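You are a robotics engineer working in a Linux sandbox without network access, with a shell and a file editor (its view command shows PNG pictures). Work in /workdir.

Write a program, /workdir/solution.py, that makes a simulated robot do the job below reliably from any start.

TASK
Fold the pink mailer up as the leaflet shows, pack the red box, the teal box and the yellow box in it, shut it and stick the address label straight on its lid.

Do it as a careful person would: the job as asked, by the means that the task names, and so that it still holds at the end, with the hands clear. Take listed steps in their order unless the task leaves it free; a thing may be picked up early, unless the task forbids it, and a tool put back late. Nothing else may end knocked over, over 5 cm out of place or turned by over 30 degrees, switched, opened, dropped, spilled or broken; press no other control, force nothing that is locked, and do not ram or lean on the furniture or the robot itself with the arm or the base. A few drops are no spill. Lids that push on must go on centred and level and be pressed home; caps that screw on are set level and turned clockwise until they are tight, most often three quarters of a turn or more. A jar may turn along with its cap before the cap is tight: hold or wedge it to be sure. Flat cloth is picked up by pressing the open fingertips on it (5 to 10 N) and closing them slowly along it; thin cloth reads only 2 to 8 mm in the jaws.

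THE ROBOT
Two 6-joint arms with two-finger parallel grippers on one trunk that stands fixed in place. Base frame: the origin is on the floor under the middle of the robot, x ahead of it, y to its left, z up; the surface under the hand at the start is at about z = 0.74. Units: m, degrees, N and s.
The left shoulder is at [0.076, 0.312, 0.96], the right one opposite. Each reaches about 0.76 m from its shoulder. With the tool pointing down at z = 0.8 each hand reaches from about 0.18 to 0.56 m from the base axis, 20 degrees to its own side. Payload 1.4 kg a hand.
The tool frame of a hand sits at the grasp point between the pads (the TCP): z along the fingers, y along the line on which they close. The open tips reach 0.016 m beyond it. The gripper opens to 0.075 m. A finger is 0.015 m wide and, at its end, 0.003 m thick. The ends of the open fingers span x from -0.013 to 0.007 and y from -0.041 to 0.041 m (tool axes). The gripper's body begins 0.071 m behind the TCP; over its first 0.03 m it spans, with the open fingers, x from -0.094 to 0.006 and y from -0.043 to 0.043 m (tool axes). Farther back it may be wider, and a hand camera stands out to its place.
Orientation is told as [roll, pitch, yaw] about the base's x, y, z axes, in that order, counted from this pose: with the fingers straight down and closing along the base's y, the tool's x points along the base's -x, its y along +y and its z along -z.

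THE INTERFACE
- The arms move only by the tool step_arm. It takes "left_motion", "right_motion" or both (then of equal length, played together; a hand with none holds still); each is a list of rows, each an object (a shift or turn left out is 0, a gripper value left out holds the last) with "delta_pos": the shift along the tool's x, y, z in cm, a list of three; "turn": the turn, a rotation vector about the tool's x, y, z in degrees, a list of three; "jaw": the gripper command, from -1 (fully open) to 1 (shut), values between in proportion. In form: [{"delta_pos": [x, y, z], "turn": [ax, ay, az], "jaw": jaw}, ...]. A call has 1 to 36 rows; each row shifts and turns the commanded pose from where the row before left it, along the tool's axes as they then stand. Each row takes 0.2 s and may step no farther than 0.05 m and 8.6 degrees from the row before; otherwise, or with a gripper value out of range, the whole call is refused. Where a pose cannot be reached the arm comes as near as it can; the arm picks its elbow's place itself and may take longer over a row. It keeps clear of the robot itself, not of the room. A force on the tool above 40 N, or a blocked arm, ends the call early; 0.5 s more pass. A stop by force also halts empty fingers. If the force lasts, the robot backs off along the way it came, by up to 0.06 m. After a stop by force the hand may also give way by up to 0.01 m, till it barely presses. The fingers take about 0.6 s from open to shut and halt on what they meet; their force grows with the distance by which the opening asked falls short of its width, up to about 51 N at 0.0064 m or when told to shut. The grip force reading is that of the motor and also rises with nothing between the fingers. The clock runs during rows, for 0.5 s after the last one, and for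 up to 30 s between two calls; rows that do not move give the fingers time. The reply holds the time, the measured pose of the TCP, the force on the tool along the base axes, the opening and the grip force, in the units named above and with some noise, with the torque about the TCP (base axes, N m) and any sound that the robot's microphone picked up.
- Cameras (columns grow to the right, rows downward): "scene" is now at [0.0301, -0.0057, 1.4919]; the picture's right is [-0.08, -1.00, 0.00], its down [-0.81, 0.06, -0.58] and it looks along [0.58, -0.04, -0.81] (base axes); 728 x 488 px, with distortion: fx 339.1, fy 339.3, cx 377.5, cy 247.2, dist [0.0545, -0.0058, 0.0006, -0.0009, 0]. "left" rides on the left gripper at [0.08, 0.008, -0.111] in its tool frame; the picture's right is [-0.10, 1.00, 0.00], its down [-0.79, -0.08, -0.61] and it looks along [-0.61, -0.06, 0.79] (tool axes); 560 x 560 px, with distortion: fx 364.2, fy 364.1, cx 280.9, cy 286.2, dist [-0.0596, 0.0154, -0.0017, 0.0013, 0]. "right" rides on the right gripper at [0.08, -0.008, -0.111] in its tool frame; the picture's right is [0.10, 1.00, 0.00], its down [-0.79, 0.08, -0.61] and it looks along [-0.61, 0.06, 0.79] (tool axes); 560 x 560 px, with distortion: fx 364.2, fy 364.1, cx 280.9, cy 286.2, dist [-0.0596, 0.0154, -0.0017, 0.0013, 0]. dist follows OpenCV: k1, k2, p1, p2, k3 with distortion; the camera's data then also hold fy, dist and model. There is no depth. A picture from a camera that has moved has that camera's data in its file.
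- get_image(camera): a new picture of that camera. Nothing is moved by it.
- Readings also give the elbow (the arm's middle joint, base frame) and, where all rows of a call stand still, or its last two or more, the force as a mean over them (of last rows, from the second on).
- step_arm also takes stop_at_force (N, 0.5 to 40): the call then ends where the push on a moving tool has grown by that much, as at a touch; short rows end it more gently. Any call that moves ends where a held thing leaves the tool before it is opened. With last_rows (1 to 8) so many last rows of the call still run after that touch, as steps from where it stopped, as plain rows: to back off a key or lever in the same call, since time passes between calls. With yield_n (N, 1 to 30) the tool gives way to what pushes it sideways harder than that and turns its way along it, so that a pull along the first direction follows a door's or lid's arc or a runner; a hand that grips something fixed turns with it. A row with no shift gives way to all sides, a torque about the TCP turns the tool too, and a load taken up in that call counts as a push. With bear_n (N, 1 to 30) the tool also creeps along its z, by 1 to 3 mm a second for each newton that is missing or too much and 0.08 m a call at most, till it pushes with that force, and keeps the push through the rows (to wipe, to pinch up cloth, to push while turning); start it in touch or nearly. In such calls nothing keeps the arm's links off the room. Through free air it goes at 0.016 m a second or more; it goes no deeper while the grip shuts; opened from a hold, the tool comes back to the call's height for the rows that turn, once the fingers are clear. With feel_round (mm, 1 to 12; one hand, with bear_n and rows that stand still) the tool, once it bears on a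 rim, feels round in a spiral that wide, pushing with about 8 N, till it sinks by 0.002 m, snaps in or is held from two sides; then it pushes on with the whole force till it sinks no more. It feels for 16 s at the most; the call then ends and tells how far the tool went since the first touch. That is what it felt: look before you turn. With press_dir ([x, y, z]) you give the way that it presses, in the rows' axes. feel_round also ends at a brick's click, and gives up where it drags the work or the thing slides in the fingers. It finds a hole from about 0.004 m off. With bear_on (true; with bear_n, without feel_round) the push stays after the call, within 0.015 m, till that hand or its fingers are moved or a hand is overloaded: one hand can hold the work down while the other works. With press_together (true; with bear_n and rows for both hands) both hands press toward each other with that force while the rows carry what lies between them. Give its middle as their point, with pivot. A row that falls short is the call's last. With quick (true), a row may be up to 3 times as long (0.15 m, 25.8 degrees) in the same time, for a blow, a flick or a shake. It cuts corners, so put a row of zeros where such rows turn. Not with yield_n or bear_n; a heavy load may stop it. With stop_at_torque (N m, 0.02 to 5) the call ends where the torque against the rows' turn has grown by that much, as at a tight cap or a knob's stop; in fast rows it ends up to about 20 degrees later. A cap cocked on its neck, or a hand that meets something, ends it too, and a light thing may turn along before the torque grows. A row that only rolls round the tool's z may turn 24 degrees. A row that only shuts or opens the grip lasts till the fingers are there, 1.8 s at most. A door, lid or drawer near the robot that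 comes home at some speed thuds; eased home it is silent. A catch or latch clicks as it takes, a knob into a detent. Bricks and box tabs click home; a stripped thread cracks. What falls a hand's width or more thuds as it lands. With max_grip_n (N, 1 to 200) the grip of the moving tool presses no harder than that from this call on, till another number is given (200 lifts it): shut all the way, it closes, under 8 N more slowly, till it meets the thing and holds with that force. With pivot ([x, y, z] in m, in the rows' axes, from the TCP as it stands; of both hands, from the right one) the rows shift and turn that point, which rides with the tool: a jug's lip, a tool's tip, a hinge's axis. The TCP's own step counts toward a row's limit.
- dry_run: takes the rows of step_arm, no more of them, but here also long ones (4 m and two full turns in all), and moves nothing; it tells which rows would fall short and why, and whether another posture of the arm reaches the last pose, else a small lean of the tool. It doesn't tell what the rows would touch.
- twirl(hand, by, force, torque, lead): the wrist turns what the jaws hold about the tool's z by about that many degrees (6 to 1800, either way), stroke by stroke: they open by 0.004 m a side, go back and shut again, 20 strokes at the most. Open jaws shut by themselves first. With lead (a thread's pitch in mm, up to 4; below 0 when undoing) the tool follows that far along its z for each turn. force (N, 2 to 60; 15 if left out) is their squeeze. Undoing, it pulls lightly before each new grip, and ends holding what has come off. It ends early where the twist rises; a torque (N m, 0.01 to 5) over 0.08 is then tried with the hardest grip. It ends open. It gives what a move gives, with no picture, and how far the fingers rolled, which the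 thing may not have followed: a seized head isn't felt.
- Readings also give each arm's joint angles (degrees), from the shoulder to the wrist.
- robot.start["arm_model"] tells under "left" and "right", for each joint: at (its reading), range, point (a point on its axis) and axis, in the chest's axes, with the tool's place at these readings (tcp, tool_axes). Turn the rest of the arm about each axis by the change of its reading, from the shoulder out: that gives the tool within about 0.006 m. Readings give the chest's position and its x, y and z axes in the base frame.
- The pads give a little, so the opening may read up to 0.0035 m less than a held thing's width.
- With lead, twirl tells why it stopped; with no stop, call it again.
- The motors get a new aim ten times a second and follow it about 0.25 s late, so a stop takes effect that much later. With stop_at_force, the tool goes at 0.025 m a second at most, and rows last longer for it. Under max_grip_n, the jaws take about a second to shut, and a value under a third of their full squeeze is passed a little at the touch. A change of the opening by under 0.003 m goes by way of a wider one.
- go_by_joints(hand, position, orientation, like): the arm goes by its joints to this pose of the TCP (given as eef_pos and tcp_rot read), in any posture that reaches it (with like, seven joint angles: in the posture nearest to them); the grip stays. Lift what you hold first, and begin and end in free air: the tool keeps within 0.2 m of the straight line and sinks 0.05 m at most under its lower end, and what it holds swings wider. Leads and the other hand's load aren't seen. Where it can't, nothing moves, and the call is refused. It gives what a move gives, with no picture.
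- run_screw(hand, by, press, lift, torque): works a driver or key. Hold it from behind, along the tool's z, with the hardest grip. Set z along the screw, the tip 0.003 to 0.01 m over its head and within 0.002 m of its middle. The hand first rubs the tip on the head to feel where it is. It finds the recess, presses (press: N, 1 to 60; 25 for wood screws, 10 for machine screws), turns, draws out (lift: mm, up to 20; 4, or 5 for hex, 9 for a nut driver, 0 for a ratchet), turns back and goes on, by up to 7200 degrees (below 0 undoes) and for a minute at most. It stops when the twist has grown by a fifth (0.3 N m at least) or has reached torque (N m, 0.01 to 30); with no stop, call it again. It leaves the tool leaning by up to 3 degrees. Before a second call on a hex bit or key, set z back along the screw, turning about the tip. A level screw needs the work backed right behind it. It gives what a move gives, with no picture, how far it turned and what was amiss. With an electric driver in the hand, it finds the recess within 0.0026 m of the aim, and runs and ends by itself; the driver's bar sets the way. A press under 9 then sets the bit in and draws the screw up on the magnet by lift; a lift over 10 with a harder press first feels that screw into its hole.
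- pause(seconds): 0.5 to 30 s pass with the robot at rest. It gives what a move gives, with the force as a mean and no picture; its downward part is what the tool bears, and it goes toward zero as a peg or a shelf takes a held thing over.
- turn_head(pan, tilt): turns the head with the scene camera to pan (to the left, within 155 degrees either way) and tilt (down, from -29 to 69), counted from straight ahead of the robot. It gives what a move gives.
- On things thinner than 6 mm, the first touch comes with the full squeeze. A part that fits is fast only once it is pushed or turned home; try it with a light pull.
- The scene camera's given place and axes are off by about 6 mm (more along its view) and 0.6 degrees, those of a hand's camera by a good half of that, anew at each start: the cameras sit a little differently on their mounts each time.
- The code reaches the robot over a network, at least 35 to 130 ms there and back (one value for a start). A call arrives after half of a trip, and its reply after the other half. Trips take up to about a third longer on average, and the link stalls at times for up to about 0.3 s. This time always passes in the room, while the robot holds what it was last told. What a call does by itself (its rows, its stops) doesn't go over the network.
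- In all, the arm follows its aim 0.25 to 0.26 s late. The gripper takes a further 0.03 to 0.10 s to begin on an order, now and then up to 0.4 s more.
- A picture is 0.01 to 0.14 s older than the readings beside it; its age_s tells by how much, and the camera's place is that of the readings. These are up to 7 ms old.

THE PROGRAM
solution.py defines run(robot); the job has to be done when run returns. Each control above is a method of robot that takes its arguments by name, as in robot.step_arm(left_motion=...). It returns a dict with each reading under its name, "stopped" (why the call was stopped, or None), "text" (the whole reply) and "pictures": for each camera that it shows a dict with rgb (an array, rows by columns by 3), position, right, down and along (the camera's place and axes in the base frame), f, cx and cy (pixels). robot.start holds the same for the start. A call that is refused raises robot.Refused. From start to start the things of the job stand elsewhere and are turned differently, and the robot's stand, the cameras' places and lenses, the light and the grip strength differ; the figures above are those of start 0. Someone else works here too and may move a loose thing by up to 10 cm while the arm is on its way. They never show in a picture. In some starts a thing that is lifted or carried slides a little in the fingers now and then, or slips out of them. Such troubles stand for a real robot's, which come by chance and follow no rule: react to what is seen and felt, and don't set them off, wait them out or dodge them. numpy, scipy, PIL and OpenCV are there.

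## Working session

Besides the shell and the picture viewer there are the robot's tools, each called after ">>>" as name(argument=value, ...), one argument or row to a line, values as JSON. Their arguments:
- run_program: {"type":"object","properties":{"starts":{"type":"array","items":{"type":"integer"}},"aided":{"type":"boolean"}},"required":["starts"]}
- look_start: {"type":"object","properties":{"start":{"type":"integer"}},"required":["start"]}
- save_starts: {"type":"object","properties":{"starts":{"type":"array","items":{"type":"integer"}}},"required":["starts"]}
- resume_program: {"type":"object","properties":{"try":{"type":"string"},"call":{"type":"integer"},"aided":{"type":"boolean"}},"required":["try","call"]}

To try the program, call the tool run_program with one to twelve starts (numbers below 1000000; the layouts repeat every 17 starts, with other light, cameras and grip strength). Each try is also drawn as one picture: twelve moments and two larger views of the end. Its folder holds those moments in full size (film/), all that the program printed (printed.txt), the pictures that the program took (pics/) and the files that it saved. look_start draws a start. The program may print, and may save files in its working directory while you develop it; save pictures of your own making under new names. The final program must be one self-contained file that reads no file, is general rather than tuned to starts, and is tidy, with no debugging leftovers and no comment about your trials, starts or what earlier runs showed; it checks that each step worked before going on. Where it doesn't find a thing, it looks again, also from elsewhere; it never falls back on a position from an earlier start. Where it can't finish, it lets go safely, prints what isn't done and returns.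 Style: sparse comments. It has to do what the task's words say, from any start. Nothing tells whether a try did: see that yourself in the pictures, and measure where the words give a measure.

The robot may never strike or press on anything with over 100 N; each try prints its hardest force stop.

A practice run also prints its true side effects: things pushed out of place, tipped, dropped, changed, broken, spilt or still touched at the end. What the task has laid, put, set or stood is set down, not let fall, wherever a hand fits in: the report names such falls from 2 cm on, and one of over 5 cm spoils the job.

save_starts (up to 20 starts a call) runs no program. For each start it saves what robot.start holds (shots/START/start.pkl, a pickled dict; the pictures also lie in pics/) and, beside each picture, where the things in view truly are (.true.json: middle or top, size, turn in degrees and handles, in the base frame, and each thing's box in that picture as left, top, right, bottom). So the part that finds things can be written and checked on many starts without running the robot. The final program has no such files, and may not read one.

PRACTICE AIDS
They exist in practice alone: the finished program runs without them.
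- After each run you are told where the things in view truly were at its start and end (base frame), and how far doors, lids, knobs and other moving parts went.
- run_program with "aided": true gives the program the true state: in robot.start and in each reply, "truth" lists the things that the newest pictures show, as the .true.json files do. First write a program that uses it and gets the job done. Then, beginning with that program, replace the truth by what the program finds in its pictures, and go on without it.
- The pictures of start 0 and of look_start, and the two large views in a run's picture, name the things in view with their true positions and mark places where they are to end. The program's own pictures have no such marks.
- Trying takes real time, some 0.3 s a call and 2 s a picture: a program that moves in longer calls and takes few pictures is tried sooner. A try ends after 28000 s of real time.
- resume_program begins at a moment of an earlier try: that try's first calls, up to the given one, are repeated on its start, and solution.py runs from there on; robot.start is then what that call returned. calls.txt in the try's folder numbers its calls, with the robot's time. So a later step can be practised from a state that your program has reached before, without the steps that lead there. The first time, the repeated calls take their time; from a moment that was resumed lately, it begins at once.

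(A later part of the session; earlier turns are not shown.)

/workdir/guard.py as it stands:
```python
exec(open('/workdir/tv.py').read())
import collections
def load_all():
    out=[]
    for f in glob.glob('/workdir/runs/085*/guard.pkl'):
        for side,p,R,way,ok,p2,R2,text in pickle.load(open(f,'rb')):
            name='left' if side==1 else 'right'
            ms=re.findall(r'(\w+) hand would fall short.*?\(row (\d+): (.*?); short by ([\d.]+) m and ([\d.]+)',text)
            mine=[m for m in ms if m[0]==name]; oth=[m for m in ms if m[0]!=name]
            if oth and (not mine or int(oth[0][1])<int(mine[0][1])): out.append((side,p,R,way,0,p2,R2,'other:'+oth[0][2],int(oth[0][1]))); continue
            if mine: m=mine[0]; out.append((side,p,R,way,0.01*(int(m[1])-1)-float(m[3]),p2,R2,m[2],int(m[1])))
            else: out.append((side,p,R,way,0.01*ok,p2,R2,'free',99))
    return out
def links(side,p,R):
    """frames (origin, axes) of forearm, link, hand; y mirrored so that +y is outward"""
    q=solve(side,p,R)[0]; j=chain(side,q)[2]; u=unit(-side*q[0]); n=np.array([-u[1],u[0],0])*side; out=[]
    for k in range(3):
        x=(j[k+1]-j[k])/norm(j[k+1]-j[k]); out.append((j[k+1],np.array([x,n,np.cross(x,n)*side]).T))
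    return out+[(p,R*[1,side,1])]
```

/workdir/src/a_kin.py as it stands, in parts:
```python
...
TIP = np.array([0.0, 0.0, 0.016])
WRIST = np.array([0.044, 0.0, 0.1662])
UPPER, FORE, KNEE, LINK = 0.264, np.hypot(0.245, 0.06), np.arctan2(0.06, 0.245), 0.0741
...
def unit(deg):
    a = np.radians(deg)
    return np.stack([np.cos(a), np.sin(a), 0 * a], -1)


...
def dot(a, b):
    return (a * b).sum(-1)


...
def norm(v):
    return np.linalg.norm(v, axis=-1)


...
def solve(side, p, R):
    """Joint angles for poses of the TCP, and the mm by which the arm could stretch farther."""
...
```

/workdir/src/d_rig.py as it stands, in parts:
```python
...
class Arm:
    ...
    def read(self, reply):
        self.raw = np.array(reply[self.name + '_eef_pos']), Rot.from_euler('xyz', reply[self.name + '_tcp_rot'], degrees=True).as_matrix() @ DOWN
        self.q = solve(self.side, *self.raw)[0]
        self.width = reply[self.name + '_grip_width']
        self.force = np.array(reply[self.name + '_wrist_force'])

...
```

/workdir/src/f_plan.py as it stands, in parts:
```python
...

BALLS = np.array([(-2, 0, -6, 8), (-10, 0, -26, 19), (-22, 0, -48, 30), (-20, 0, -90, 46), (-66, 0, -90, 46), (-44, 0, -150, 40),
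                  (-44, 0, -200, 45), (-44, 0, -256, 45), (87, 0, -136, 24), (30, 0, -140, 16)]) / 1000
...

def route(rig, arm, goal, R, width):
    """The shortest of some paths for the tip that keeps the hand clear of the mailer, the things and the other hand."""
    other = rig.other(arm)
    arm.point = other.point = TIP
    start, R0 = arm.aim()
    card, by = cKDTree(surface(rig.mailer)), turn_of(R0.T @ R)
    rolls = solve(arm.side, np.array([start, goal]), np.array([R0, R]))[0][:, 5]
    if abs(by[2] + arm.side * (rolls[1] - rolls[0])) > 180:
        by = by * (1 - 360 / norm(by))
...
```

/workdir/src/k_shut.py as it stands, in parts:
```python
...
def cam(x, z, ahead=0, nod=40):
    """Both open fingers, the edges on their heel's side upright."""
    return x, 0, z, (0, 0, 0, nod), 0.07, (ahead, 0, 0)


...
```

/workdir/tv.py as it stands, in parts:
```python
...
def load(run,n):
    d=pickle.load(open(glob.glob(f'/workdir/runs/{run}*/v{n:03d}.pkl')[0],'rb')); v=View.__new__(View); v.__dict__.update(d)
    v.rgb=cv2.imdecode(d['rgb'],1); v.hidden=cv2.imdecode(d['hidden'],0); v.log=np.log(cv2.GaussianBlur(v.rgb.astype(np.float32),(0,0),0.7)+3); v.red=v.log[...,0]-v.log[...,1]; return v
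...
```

```bash
cd /workdir; cat > t.py <<'E'
exec(open('/workdir/guard.py').read())
a,b,nb=pickle.load(open('tmp/g.pkl','rb'))
# geometric prior: spheres on real parts; per class-pair margins
init=[(1,-200,0,45,35),(1,-130,0,45,35),(1,-60,0,30,35),(1,0,0,0,35),(2,-35,0,0,35),(2,0,0,0,35),(2,0,0,40,35),
      (4,-44,0,-166,35),(4,-44,0,-125,35),(3,-44,25,-85,20),(3,-44,-25,-85,20),(3,-80,0,-85,20),(3,0,0,-85,20),(5,87,0,-120,20),(6,0,38,0,5),(6,0,-38,0,5),(6,-30,45,-40,10),(6,-30,-45,-40,10)]
c=np.array(init,float); C=c[:,0].astype(int); L=np.minimum(C,3); n=len(c)
iu=np.triu_indices(7)
def parts(x):
    S=x[:4*n].reshape(-1,4); M=np.zeros((7,7)); M[iu]=x[4*n:]; M=M+M.T-np.diag(np.diag(M)); P=[O[:,L]+np.einsum('nkij,kj->nki',A[:,L],S[:,:3]) for O,A in (a,b)]
    return (norm(P[0][:,:,None]-P[1][:,None])-S[:,3][:,None]-S[:,3]-M[C][:,C]).reshape(len(P[0]),-1),M,S
def res(x,x0,w,soft):
    G=parts(x)[0]; g=G.min(1); g=g-soft*np.log(np.exp(-(G-g[:,None])/soft).sum(1))
    return np.r_[g[:nb],np.minimum(g[nb:],0),w*(x-x0)]
x0=np.r_[c[:,1:].ravel(),np.full(len(iu[0]),20.)]; x=x0.copy()
for w,soft,fs in ((np.r_[np.full(4*n,3),np.full(28,.01)],6,20),(np.r_[np.full(4*n,.5),np.full(28,.01)],3,8),(np.r_[np.full(4*n,.1),np.full(28,.01)],1,3)):
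    x=least_squares(res,x,args=(x0,w,soft),loss='soft_l1',f_scale=fs,max_nfev=14).x
    G,M,S=parts(x); print(np.percentile(G.min(1)[:nb],[1,10,50,90,99,100]).round(1),flush=True)
print(M[1:,1:].round()); print(np.c_[C,S].round().astype(int).tolist())
k=G[:nb].argmin(1); print(collections.Counter(tuple(sorted((int(C[i//n]),int(C[i%n])))) for i in k))
pickle.dump((x,C),open('tmp/gx.pkl','wb'))
E
time python3 t.py
```

```text
[-8.8 -3.6  2.6  8.6 14.7 92.8]
[-9.1 -4.3  0.9  6.  10.7 83.2]
[-9.6 -4.6  0.2  5.4 10.3 30.5]
[[ 22.  26.  22. -22.  21.  25.]
 [ 26.   7.   6.  -4.   1.  18.]
 [ 22.   6. -31.  -8. -26. -18.]
 [-22.  -4.  -8. -86. -13.   3.]
 [ 21.   1. -26. -13. -30. -17.]
 [ 25.  18. -18.   3. -17.   0.]]
[[1, -255, -8, -198, 48], [1, -158, -10, 57, 49], [1, -46, 18, 10, 30], [1, -9, -3, 6, 26], [2, -57, -3, 4, 43], [2, 0, 1, 2, 31], [2, -2, 0, 65, 33], [4, -43, 0, -166, 36], [4, -44, -3, -154, 40], [3, -81, 52, -60, 13], [3, -75, -46, -62, 21], [3, -77, -5, -86, 23], [3, -4, 4, -104, 22], [5, 86, 11, -120, 21], [6, -7, 37, -6, 8], [6, -7, -30, -1, 7], [6, -35, 42, -42, 9], [6, -7, -50, -56, 6]]
Counter({(2, 2): 648, (2, 3): 281, (1, 2): 138, (2, 6): 109, (3, 4): 103, (2, 5): 93, (4, 5): 49, (2, 4): 48, (4, 6): 42, (6, 6): 32, (3, 6): 20, (3, 5): 14, (1, 5): 13, (1, 3): 12, (3, 3): 10, (5, 6): 5, (5, 5): 2, (1, 1): 1})
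real	1m12.423s
user	1m3.021s
sys	0m12.977s
```

```bash
cd /workdir; cat > t.py <<'E'
exec(open('/workdir/guard.py').read())
a,b,nb=pickle.load(open('tmp/g.pkl','rb'))
init=[(1,-165,0,50,50),(1,-90,0,30,45),(1,-10,0,5,42),(2,-60,0,4,46),(2,0,0,0,36),(2,-2,0,65,36),(3,-44,0,-162,36),(3,-44,0,-120,28),(3,-80,46,-62,18),(3,-80,-46,-62,18),(3,-75,0,-86,22),(3,-6,0,-95,24),(3,86,8,-120,20),(3,-8,36,-8,12),(3,-8,-36,-8,12),(3,-20,44,-48,14),(3,-20,-44,-48,14)]
c=np.array(init,float); L=c[:,0].astype(int); n=len(c)
def parts(x):
    S=x.reshape(-1,4); P=[O[:,L]+np.einsum('nkij,kj->nki',A[:,L],S[:,:3]) for O,A in (a,b)]
    return (norm(P[0][:,:,None]-P[1][:,None])-S[:,3][:,None]-S[:,3]).reshape(len(P[0]),-1),S
def res(x,x0,w,soft):
    G=parts(x)[0]; g=G.min(1); g=g-soft*np.log(np.exp(-(G-g[:,None])/soft).sum(1))
    return np.r_[g[:nb],np.minimum(g[nb:],0),w*(x-x0)]
x0=c[:,1:].ravel(); x=x0.copy()
for w,soft,fs in ((1,2,20),(0.5,0.5,20)):
    x=least_squares(res,x,args=(x0,w,soft),loss='soft_l1',f_scale=fs,max_nfev=12).x
    G,S=parts(x); print(np.percentile(G.min(1)[:nb],[0,1,10,50,90,99,100]).round(1),flush=True)
print(np.c_[L,S].round().astype(int).tolist())
# body
D=load_all(); bd=[d for d in D if d[7]=="the arm would meet the robot's body" and d[8]>2]; fr=[d for d in D if d[7]=='free' or d[7]=='the arm would meet the other arm' and d[8]>2]
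al=bd+fr; k=len(bd); F=[links(d[0],d[1]+d[3]*d[4],d[2]) for d in al]; side=np.array([d[0] for d in al])
O=np.array([[f[0] for f in g] for g in F])*1000; A=np.array([[f[1] for f in g] for g in F])
P=O[:,L]+np.einsum('nkij,kj->nki',A[:,L],S[:,:3]); P[...,1]*=side[:,None]
def body(y):
    out=[]
    for top,front,half in y.reshape(-1,3):
        d=np.stack([P[...,0]-front,abs(P[...,1])-half,P[...,2]-top],-1); out.append(norm(np.maximum(d,0))+np.minimum(d.max(-1),0)-S[:,3])
    return np.array(out)
def r2(y,y0):
    g=body(y).min((0,2)); return np.r_[g[:k],np.minimum(g[k:],0),0.02*(y-y0)]
y0=np.array([862,165,500, 1400,80,30, 980,100,340.]); y=least_squares(r2,y0,args=(y0,),loss='soft_l1',f_scale=5).x
g=body(y); print(y.round(),np.percentile(g.min((0,2))[:k],[0,1,10,50,90,99,100]).round(1),np.percentile(g.min((0,2))[k:],[0,1,10]).round(1), np.bincount(g[:,:k].min(2).argmin(0)))
for i in np.argsort(-g.min((0,2))[:k])[:24:2]: print(round(g[:,i].min()),O[i].round()*[1,side[i],1]@np.eye(3) if 0 else (O[i].round()*[1,side[i],1]).astype(int).tolist())
E
time python3 t.py
```

```text
[-20.  -10.1  -5.    0.1   6.3  13.7  38.3]
[-15.8 -10.   -5.1  -0.2   5.9  13.2  46.6]
[[1, -285, 2, -228, 63], [1, -91, 3, 29, 43], [1, -19, -1, 8, 47], [2, -61, -1, 5, 49], [2, -3, 1, 1, 36], [2, -2, 2, 63, 39], [3, -43, 0, -155, 34], [3, -41, -9, -134, 14], [3, -87, 57, -56, 9], [3, -85, -58, -57, 10], [3, -97, -3, -85, 7], [3, -2, -12, -102, 6], [3, 91, 7, -120, 12], [3, -8, 50, -3, 9], [3, 6, -41, 3, 6], [3, -14, 58, -35, 5], [3, -4, -61, -55, 9]]
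[ 800.  166.  500. 1400.  280.  -39.  985.  121.   -3.] [-43.6 -30.7  -5.3  12.   47.5  98.2 126.5] [-70.6 -45.1  -1.7] [185 104  23]
127 [[15, 263, 1212], [204, 421, 1156], [203, 419, 1082], [234, 309, 954]]
106 [[-39, 324, 1194], [205, 266, 1176], [198, 267, 1102], [151, 269, 937]]
90 [[-2, 334, 1208], [210, 219, 1133], [227, 209, 1061], [242, 230, 891]]
84 [[-61, 383, 1165], [133, 250, 1072], [176, 221, 1019], [181, 109, 889]]
75 [[47, 297, 1222], [266, 345, 1105], [258, 343, 1031], [219, 246, 895]]
69 [[26, 460, 1149], [78, 218, 1103], [80, 204, 1030], [168, 190, 883]]
62 [[67, 293, 1224], [191, 182, 1035], [215, 160, 968], [281, 130, 812]]
61 [[106, 82, 1129], [155, -147, 1035], [164, -190, 975], [256, -275, 857]]
59 [[-50, 367, 1178], [156, 242, 1103], [162, 238, 1030], [206, 293, 873]]
57 [[122, 273, 1220], [247, 220, 1007], [281, 205, 943], [283, 109, 800]]
57 [[-35, 334, 1195], [182, 256, 1093], [210, 246, 1025], [225, 211, 857]]
55 [[-42, 343, 1189], [174, 252, 1095], [198, 242, 1026], [169, 144, 888]]
real	0m32.164s
user	0m32.037s
sys	0m4.791s
```

```bash
cd /workdir; cat > t.py <<'E'
exec(open('/workdir/guard.py').read())
S=np.array([[1,-91,3,29,43],[1,-19,-1,8,47],[2,-61,-1,5,49],[2,-3,1,1,36],[2,-2,2,63,39],[3,-43,0,-155,34],[3,-41,0,-120,24],[3,-86,55,-58,11],[3,-86,-55,-58,11],[3,-88,0,-85,14],[3,-4,0,-98,12],[3,91,7,-120,13],[3,-2,44,0,9],[3,-2,-44,0,9],[3,-10,56,-45,8],[3,-10,-56,-45,8]],float); L=S[:,0].astype(int); S=S[:,1:]
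D=load_all(); bd=[d for d in D if d[7]=="the arm would meet the robot's body" and d[8]>2]; fr=[d for d in D if d[7]=='free' or d[7]=='the arm would meet the other arm' and d[8]>2]
al=bd+fr; k=len(bd); F=[links(d[0],d[1]+d[3]*d[4],d[2]) for d in al]; side=np.array([d[0] for d in al])
O=np.array([[f[0] for f in g] for g in F])*1000; A=np.array([[f[1] for f in g] for g in F])
P=O[:,L]+np.einsum('nkij,kj->nki',A[:,L],S[:,:3]); P[...,1]*=side[:,None]
def box(front,y0,half,top):
    d=np.stack([P[...,0]-front,abs(abs(P[...,1])-y0)-half,P[...,2]-top],-1); return norm(np.maximum(d,0))+np.minimum(d.max(-1),0)-S[:,3]
def body(y): return np.array([box(y[0],0,500,y[1]),box(y[2],0,y[3],y[4]),box(y[5],300,y[6],y[7]),box(y[8],0,y[9],y[10])])
def r2(y,y0):
    g=body(y).min((0,2)); return np.r_[g[:k],np.minimum(g[k:],0),0.02*(y-y0)]
best=None; rs=np.random.RandomState(0)
for it in range(12):
    y0=np.array([165,862, 80,30,1400, 120,50,1000, 130,100,950.])+rs.normal(0,25,11)*(it>0); r=least_squares(r2,y0,args=(y0,),loss='soft_l1',f_scale=5)
    if best is None or r.cost<best.cost: best=r
y=best.x
g=body(y); print(y.round(),np.percentile(g.min((0,2))[:k],[0,1,10,50,90,99,100]).round(1),np.percentile(g.min((0,2))[k:],[0,1,10]).round(1), np.bincount(g[:,:k].min(2).argmin(0)))
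for i in np.argsort(-g.min((0,2))[:k])[:40:3]: print(round(g[:,i].min()), (O[i].round()*[1,side[i],1]).astype(int).tolist(), solve(side[i],al[i][1]+al[i][3]*al[i][4],al[i][2])[0].round())
E
time python3 t.py
```

```text
[ 164.  860.  -22.   16. 1430.  105.   53. 1004.   68.   13.  955.] [-42.6 -24.4  -6.1   0.4   9.   19.   25. ] [-19.6  -0.2  28. ] [284   5  21   2]
25 [[55, 469, 1145], [63, 217, 1148], [63, 194, 1078], [144, 188, 926]] [ 88. -46. 149.  59. 111. -30.]
19 [[139, 108, 1146], [228, -111, 1058], [225, -103, 985], [227, -64, 817]] [ 68.  45.  79.  62.  82. -68.]
17 [[123, 101, 1144], [187, -100, 1006], [206, -160, 966], [228, -291, 858]] [ 72.  46.  91. -14.  70. -65.]
14 [[75, 284, 1224], [198, 159, 1043], [219, 138, 975], [238, 78, 815]] [ 46.   0. 149.   6.  67. -72.]
14 [[60, 300, 1223], [149, 111, 1081], [160, 88, 1012], [209, 90, 847]] [ 65.  -4. 142.  22. 113.  29.]
13 [[33, 320, 1218], [213, 184, 1106], [219, 179, 1032], [260, 282, 901]] [ 37. -12. 142.  43. 132.   6.]
12 [[47, 297, 1222], [266, 345, 1105], [258, 343, 1031], [219, 246, 895]] [-12.  -7. 139.  55.  60.   7.]
11 [[106, 169, 1196], [169, -11, 1030], [169, -10, 956], [233, 55, 810]] [ 71.  27. 118.  36. 127.  29.]
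11 [[-12, 329, 1205], [213, 239, 1135], [198, 245, 1063], [173, 263, 893]] [  22.  -22.  142.   73.   78. -100.]
10 [[205, 281, 1192], [193, 283, 940], [221, 279, 871], [236, 133, 782]] [  7.  29. 168. -39.  48.  85.]
9 [[146, 173, 1188], [207, 83, 961], [230, 48, 900], [213, -74, 780]] [ 56.  30. 138. -23.  76. 101.]
8 [[48, 328, 1219], [130, 140, 1073], [142, 113, 1005], [237, 99, 862]] [ 66. -11. 150.  17. 104. -76.]
8 [[100, 252, 1221], [219, 107, 1052], [229, 95, 979], [219, 33, 819]] [ 51.   9. 136.  22.  89.  98.]
7 [[99, 133, 1176], [148, -75, 1043], [160, -126, 990], [206, -242, 872]] [ 77.  35. 101.  -1. 111.  95.]
real	0m32.353s
user	0m57.819s
sys	0m0.052s
```

View /workdir/runs/084_start7/film.png

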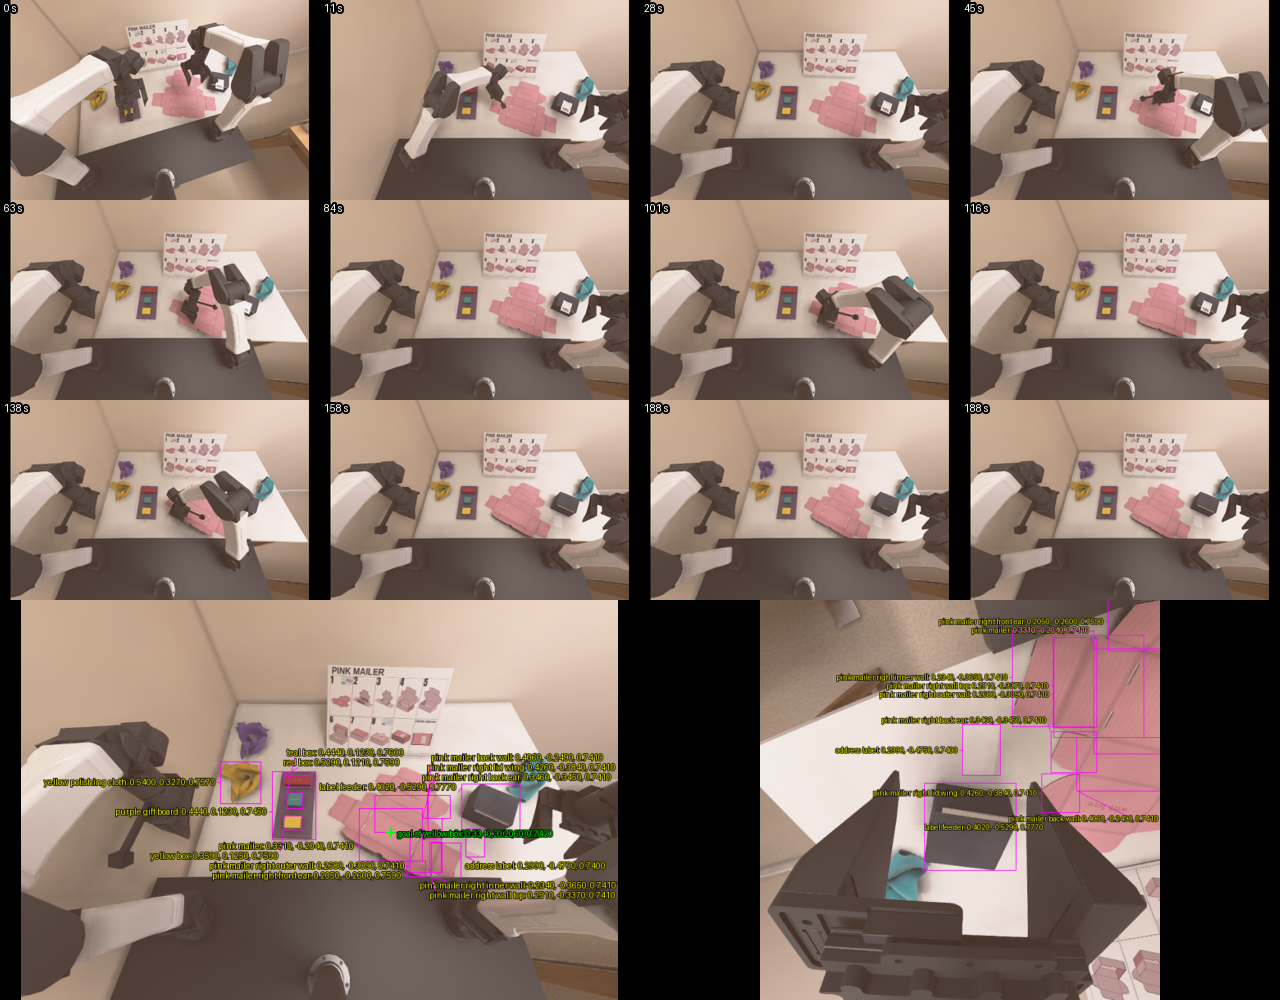

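```bash
cd /workdir; cat > t.py <<'E'
exec(open('/workdir/tv.py').read())
for n in range(1,36):
    v=load('084_start7',n); t=v.truth.get('address label'); print(n,v.cam[0],t and np.round(t['centre'],3).tolist(),end='; ')
E
python3 t.py; cat plan.py | head -40
```

```text
1 s [0.365, -0.507, 0.815]; 2 l [0.365, -0.507, 0.815]; 3 s [0.365, -0.507, 0.815]; 4 l [0.365, -0.507, 0.815]; 5 l [0.365, -0.507, 0.815]; 6 l [0.365, -0.507, 0.815]; 7 l [0.365, -0.507, 0.815]; 8 l [0.365, -0.507, 0.815]; 9 l [0.365, -0.507, 0.815]; 10 l [0.365, -0.507, 0.815]; 11 l [0.365, -0.507, 0.815]; 12 r [0.365, -0.507, 0.815]; 13 s [0.365, -0.507, 0.815]; 14 r [0.365, -0.507, 0.815]; 15 r [0.365, -0.507, 0.815]; 16 r [0.365, -0.507, 0.815]; 17 r [0.365, -0.507, 0.815]; 18 r [0.365, -0.507, 0.815]; 19 r [0.365, -0.507, 0.815]; 20 r [0.365, -0.507, 0.815]; 21 r [0.365, -0.507, 0.815]; 22 r [0.365, -0.507, 0.815]; 23 r [0.365, -0.507, 0.815]; 24 r [0.365, -0.507, 0.815]; 25 s [0.365, -0.507, 0.815]; 26 r [0.365, -0.507, 0.815]; 27 r [0.365, -0.507, 0.815]; 28 s [0.365, -0.507, 0.815]; 29 s [0.299, -0.475, 0.74]; 30 r [0.299, -0.475, 0.74]; 31 r [0.299, -0.475, 0.74]; 32 s [0.299, -0.475, 0.74]; 33 r [0.299, -0.475, 0.74]; 34 r [0.299, -0.475, 0.74]; 35 s [0.299, -0.475, 0.74]; exec(open('/workdir/fake.py').read())
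LEAF=[(.82,.28),(.72,.19),(.76,.23),(.74,.205),(.71,.19),(.79,.228),(.685,.19),(.68,.19),(.79,.28),(.67,.19),(.76,.225),(.755,.225),(.64,.19),(.69,.2),(.72,.2),(.74,.215),(.675,.19)]
LAY="0: .481,-.059,-25|.509,.276,90|.445,-.393,-78; 1: .379,-.101,-36|.404,.207,90|.387,-.503,-103; 2: .495,.086,-100|.458,.32,80|.432,-.351,-75; 3: .494,-.256,114|.433,.105,110|.422,-.557,-69; 4: .356,-.003,14|.463,.267,87|.398,-.38,-82; 5: .427,-.176,-20|.439,.16,90|.467,-.48,-98; 6: .328,-.182,-9|.57,.146,90|.383,-.497,-77; 7: .344,-.25,-21|.444,.123,90|.365,-.507,-122; 8: .443,-.156,28|.492,.183,100|.518,-.495,-97; 9: .345,-.153,-16|.318,.267,160|.392,-.471,-122; 10: .449,.056,38|.425,.351,72|.462,-.295,-72; 11: .423,.003,-33|.447,.285,95|.436,-.399,-88; 12: .298,-.154,15|.358,.154,78|.309,-.462,-119; 13: .332,-.24,37|.385,.148,100|.384,-.503,-126; 14: .376,-.178,2|.347,.261,13|.404,-.51,-96; 15: .394,-.113,-2|.595,.209,76|.43,-.518,-83; 16: .419,-.205,102|.487,.187,90|.387,-.444,-104"
LAY=[[np.array(eval(p)) for p in l.split(':')[1].split('|')] for l in LAY.split(';')]
def layout(s):
    p,R=np.array([.23,.33,.976]),tool(0); rig=Rig(Fake([dict(name='left',sent=(p,R),width=0),dict(name='right',sent=(p*[1,-1,1],R),width=0)],False))
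    m,b,f=LAY[s]; rig.mailer=dict(zip('xya',m))
    def box(c,a,h): q=(GRID[...,:2]-c)@turn(Z,a)[:2,:2]; return (abs(q)<h).all(-1)
    fc=f[:2]+unit(f[2]+90)[:2]*0.035; fm=np.any([box(fc+(fc-[.03,0])*k,f[2],[.06,.06]) for k in (0,.05,.11)],0)
    rig.table=Table(LEAF[s][1],[(.035,box(b[:2],b[2],[.065,.135])),(.08,fm),(.3,GRID[...,0]>LEAF[s][0])]); return rig
def tryjobs(rig,*jobs):
    here=place_of(rig.mailer); sc=margins(jobs[0],here[None]).max()
    if sc>9: return f'stay{sc:3.0f}'
    g=best_place(rig,jobs); sp=slide(rig,g)[1]; rig.mailer.update(zip('xya',g)); return f'({sc:.0f})>{g[0]*1000:.0f},{g[1]*1000:.0f},{g[2]:.0f} m{margins(jobs[0],g[None]).max():.0f} s{sp:.0f}'
def why(way,place):
    tips,Q=spread(way.tips,np.array([place],float)); R=Q[0]@way.axes; q,st=solve(way.arm.side,tips[0]-R@TIP,R)
    m=np.minimum(q-LOW,HIGH-q)
    print(way.arm.name,way.frame.flip,way.frame.at[:2],' '.join(f"{'s' if s+5<x.min() else x.argmin()}:{min(s+5,x.min()):.0f}" for x,s in zip(m,st)), 'tot',way.margin(np.array([place],float)).round())
def amap(rig,job,amin=-180):
    P=corners(np.arange(0.29,0.5,0.015),np.arange(-0.32,0.13,0.02),np.arange(-180,180,10)); ok=standing(rig,P)>8; P=P[ok]; sc=margins(job,P).max((1,2))
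    print(' | '.join(f"{a}: {sc[k].max():.0f}@{P[k][sc[k].argmax()][0]*1000:.0f},{P[k][sc[k].argmax()][1]*1000:.0f} n{(sc[k]>9).sum()}" for a in range(-180,180,10) for k in [P[:,2]==a] if k.any() and sc[k].max()>0))
```

```bash
cd /workdir; python3 - <<'E'
s=open('src/a_kin.py').read()
s+='''

# balls that fill an arm, in mm: three along the forearm, three at the wrist, then the hand from its motor to its tip
LIMB = np.array([(-165, 45, 45), (-91, 29, 43), (-19, 8, 47), (-61, 5, 49), (-3, 1, 36), (-2, 63, 39)]) / 1000
HAND = np.array([(-43, 0, -171, 34), (-43, 0, -135, 28), (90, 0, -136, 18), (30, 0, -140, 12), (-75, 0, -98, 24), (-12, 0, -100, 24), (-82, 50, -75, 15),
                 (-82, -50, -75, 15), (-30, 35, -80, 18), (-30, -35, -80, 18), (-22, 0, -48, 30), (-10, 0, -26, 19), (-2, 0, -6, 8)]) / 1000
RADII = np.r_[LIMB[:, 2], HAND[:, 3]]


def balls(side, tips, axes):
    q = np.radians(solve(side, tips - axes @ TIP, axes)[0])
    u = unit(-side * np.degrees(q[..., :1]))
    fore = q[..., 1:2] + q[..., 2:3] - np.pi / 2
    slope = np.repeat(np.concatenate([fore - KNEE, fore + q[..., 3:4]], -1), 3, -1)[..., None]
    along, across = np.cos(slope) * u - np.sin(slope) * Z, np.sin(slope) * u + np.cos(slope) * Z
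    ends = (tips - axes @ (TIP + WRIST))[..., None, :] - along[..., 3:4, :] * np.repeat([LINK, 0], 3)[:, None]
    return np.concatenate([ends + along * LIMB[:, :1] + across * LIMB[:, 1:2], HAND[:, :3] @ np.swapaxes(axes, -1, -2) + tips[..., None, :]], -2)


def off_trunk(C):
    """The least gap between an arm's balls and the platform or the arms' feet."""
    x, y, z = np.moveaxis(C, -1, 0)
    platform = np.hypot(np.maximum(x - 0.165, 0), np.maximum(z - 0.862, 0))
    foot = norm(np.maximum(np.stack([x - 0.105, abs(abs(y) - 0.3) - 0.053, z - 1.005], -1), 0))
    return (np.minimum(platform, foot) - RADII).min(-1)


def between(A, B, count=None):
    """The least gap between the balls of the two arms."""
    A, B, r = A[..., :count, :], B[..., :count, :], RADII[:count]
    squares = dot(A, A)[..., None] + dot(B, B)[..., None, :] - 2 * A @ np.swapaxes(B, -1, -2)
    return (np.sqrt(abs(squares)) - r - r[:, None]).min((-1, -2))
'''
open('src/a_kin.py','w').write(s)
s=open('src/f_plan.py').read()
a=s.index('BALLS = np.array'); b=s.index('def route')
s=s[:a]+s[b:]
open('src/f_plan.py','w').write(s)
E
cat > t.py <<'E'
exec(open('/workdir/guard.py').read())
D=load_all()
for why,f in (('the arm would meet the other arm',lambda A,B:between(A,B)),('the arm would meet the other arm',lambda A,B:between(A,B,-3)),("the arm would meet the robot's body",lambda A,B:off_trunk(A))):
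    g=[f(balls(d[0],d[1]+d[3]*d[4]+d[2]@TIP,d[2]),balls(-d[0],d[5]+d[6]@TIP,d[6])) for d in D if d[7]==why and d[8]>2]
    print(np.percentile(g,[0,1,10,50,90,97,99,100]).round(3)*1000)
E
python3 t.py; cat fake.py
```

```text
[-52. -39. -25.  -5.   5.  14.  31. 230.]
[-42. -31. -19.  -4.   6.  20.  43. 230.]
[-18. -18.  -9.   1.  22.  26.  37.  86.]
exec(open('/workdir/tv.py').read())
def note(*a): print(*a)
class Fake:
    def __init__(s,arms,verbose=True): s.P={a['name']:list(a['sent']) for a in arms}; s.W={a['name']:a['width'] for a in arms}; s.start=s.reply(); s.verbose=verbose
    def reply(s):
        r={'stopped':None,'text':''}
        for n,(p,R) in s.P.items(): r.update({n+'_eef_pos':p,n+'_tcp_rot':Rot.from_matrix(R@DOWN).as_euler('xyz',degrees=True),n+'_grip_width':s.W[n],n+'_wrist_force':[0,0,0]})
        return r
    def step_arm(s,**k):
        for n in s.P:
            for i,row in enumerate(k.get(n+'_motion',[])):
                p,R=s.P[n]; s.P[n]=[p+R@row['delta_pos']/100,R@turn(row['turn'])]; s.W[n]=(1-row['jaw'])/2*OPEN
                if s.verbose==n: print(n,i+1,(s.P[n][0]*1000).round(),solve(1 if n=='left' else -1,*s.P[n])[0].round(1))
        return s.reply()
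def fake(run,stage,verbose=False):
    st=[pickle.loads(v) for v in pickle.load(open(glob.glob(f'/workdir/runs/{run}*/state.pkl')[0],'rb')).values()]
    name,d,arms=[x for x in st if x[0]==stage][0]; rig=Rig(Fake(arms,verbose)); rig.__dict__.update(d); rig.table=Table.__new__(Table); rig.table.__dict__.update(d['table'])
    for a,x in zip(rig.arms,arms): a.__dict__.update(x)
    return rig
```

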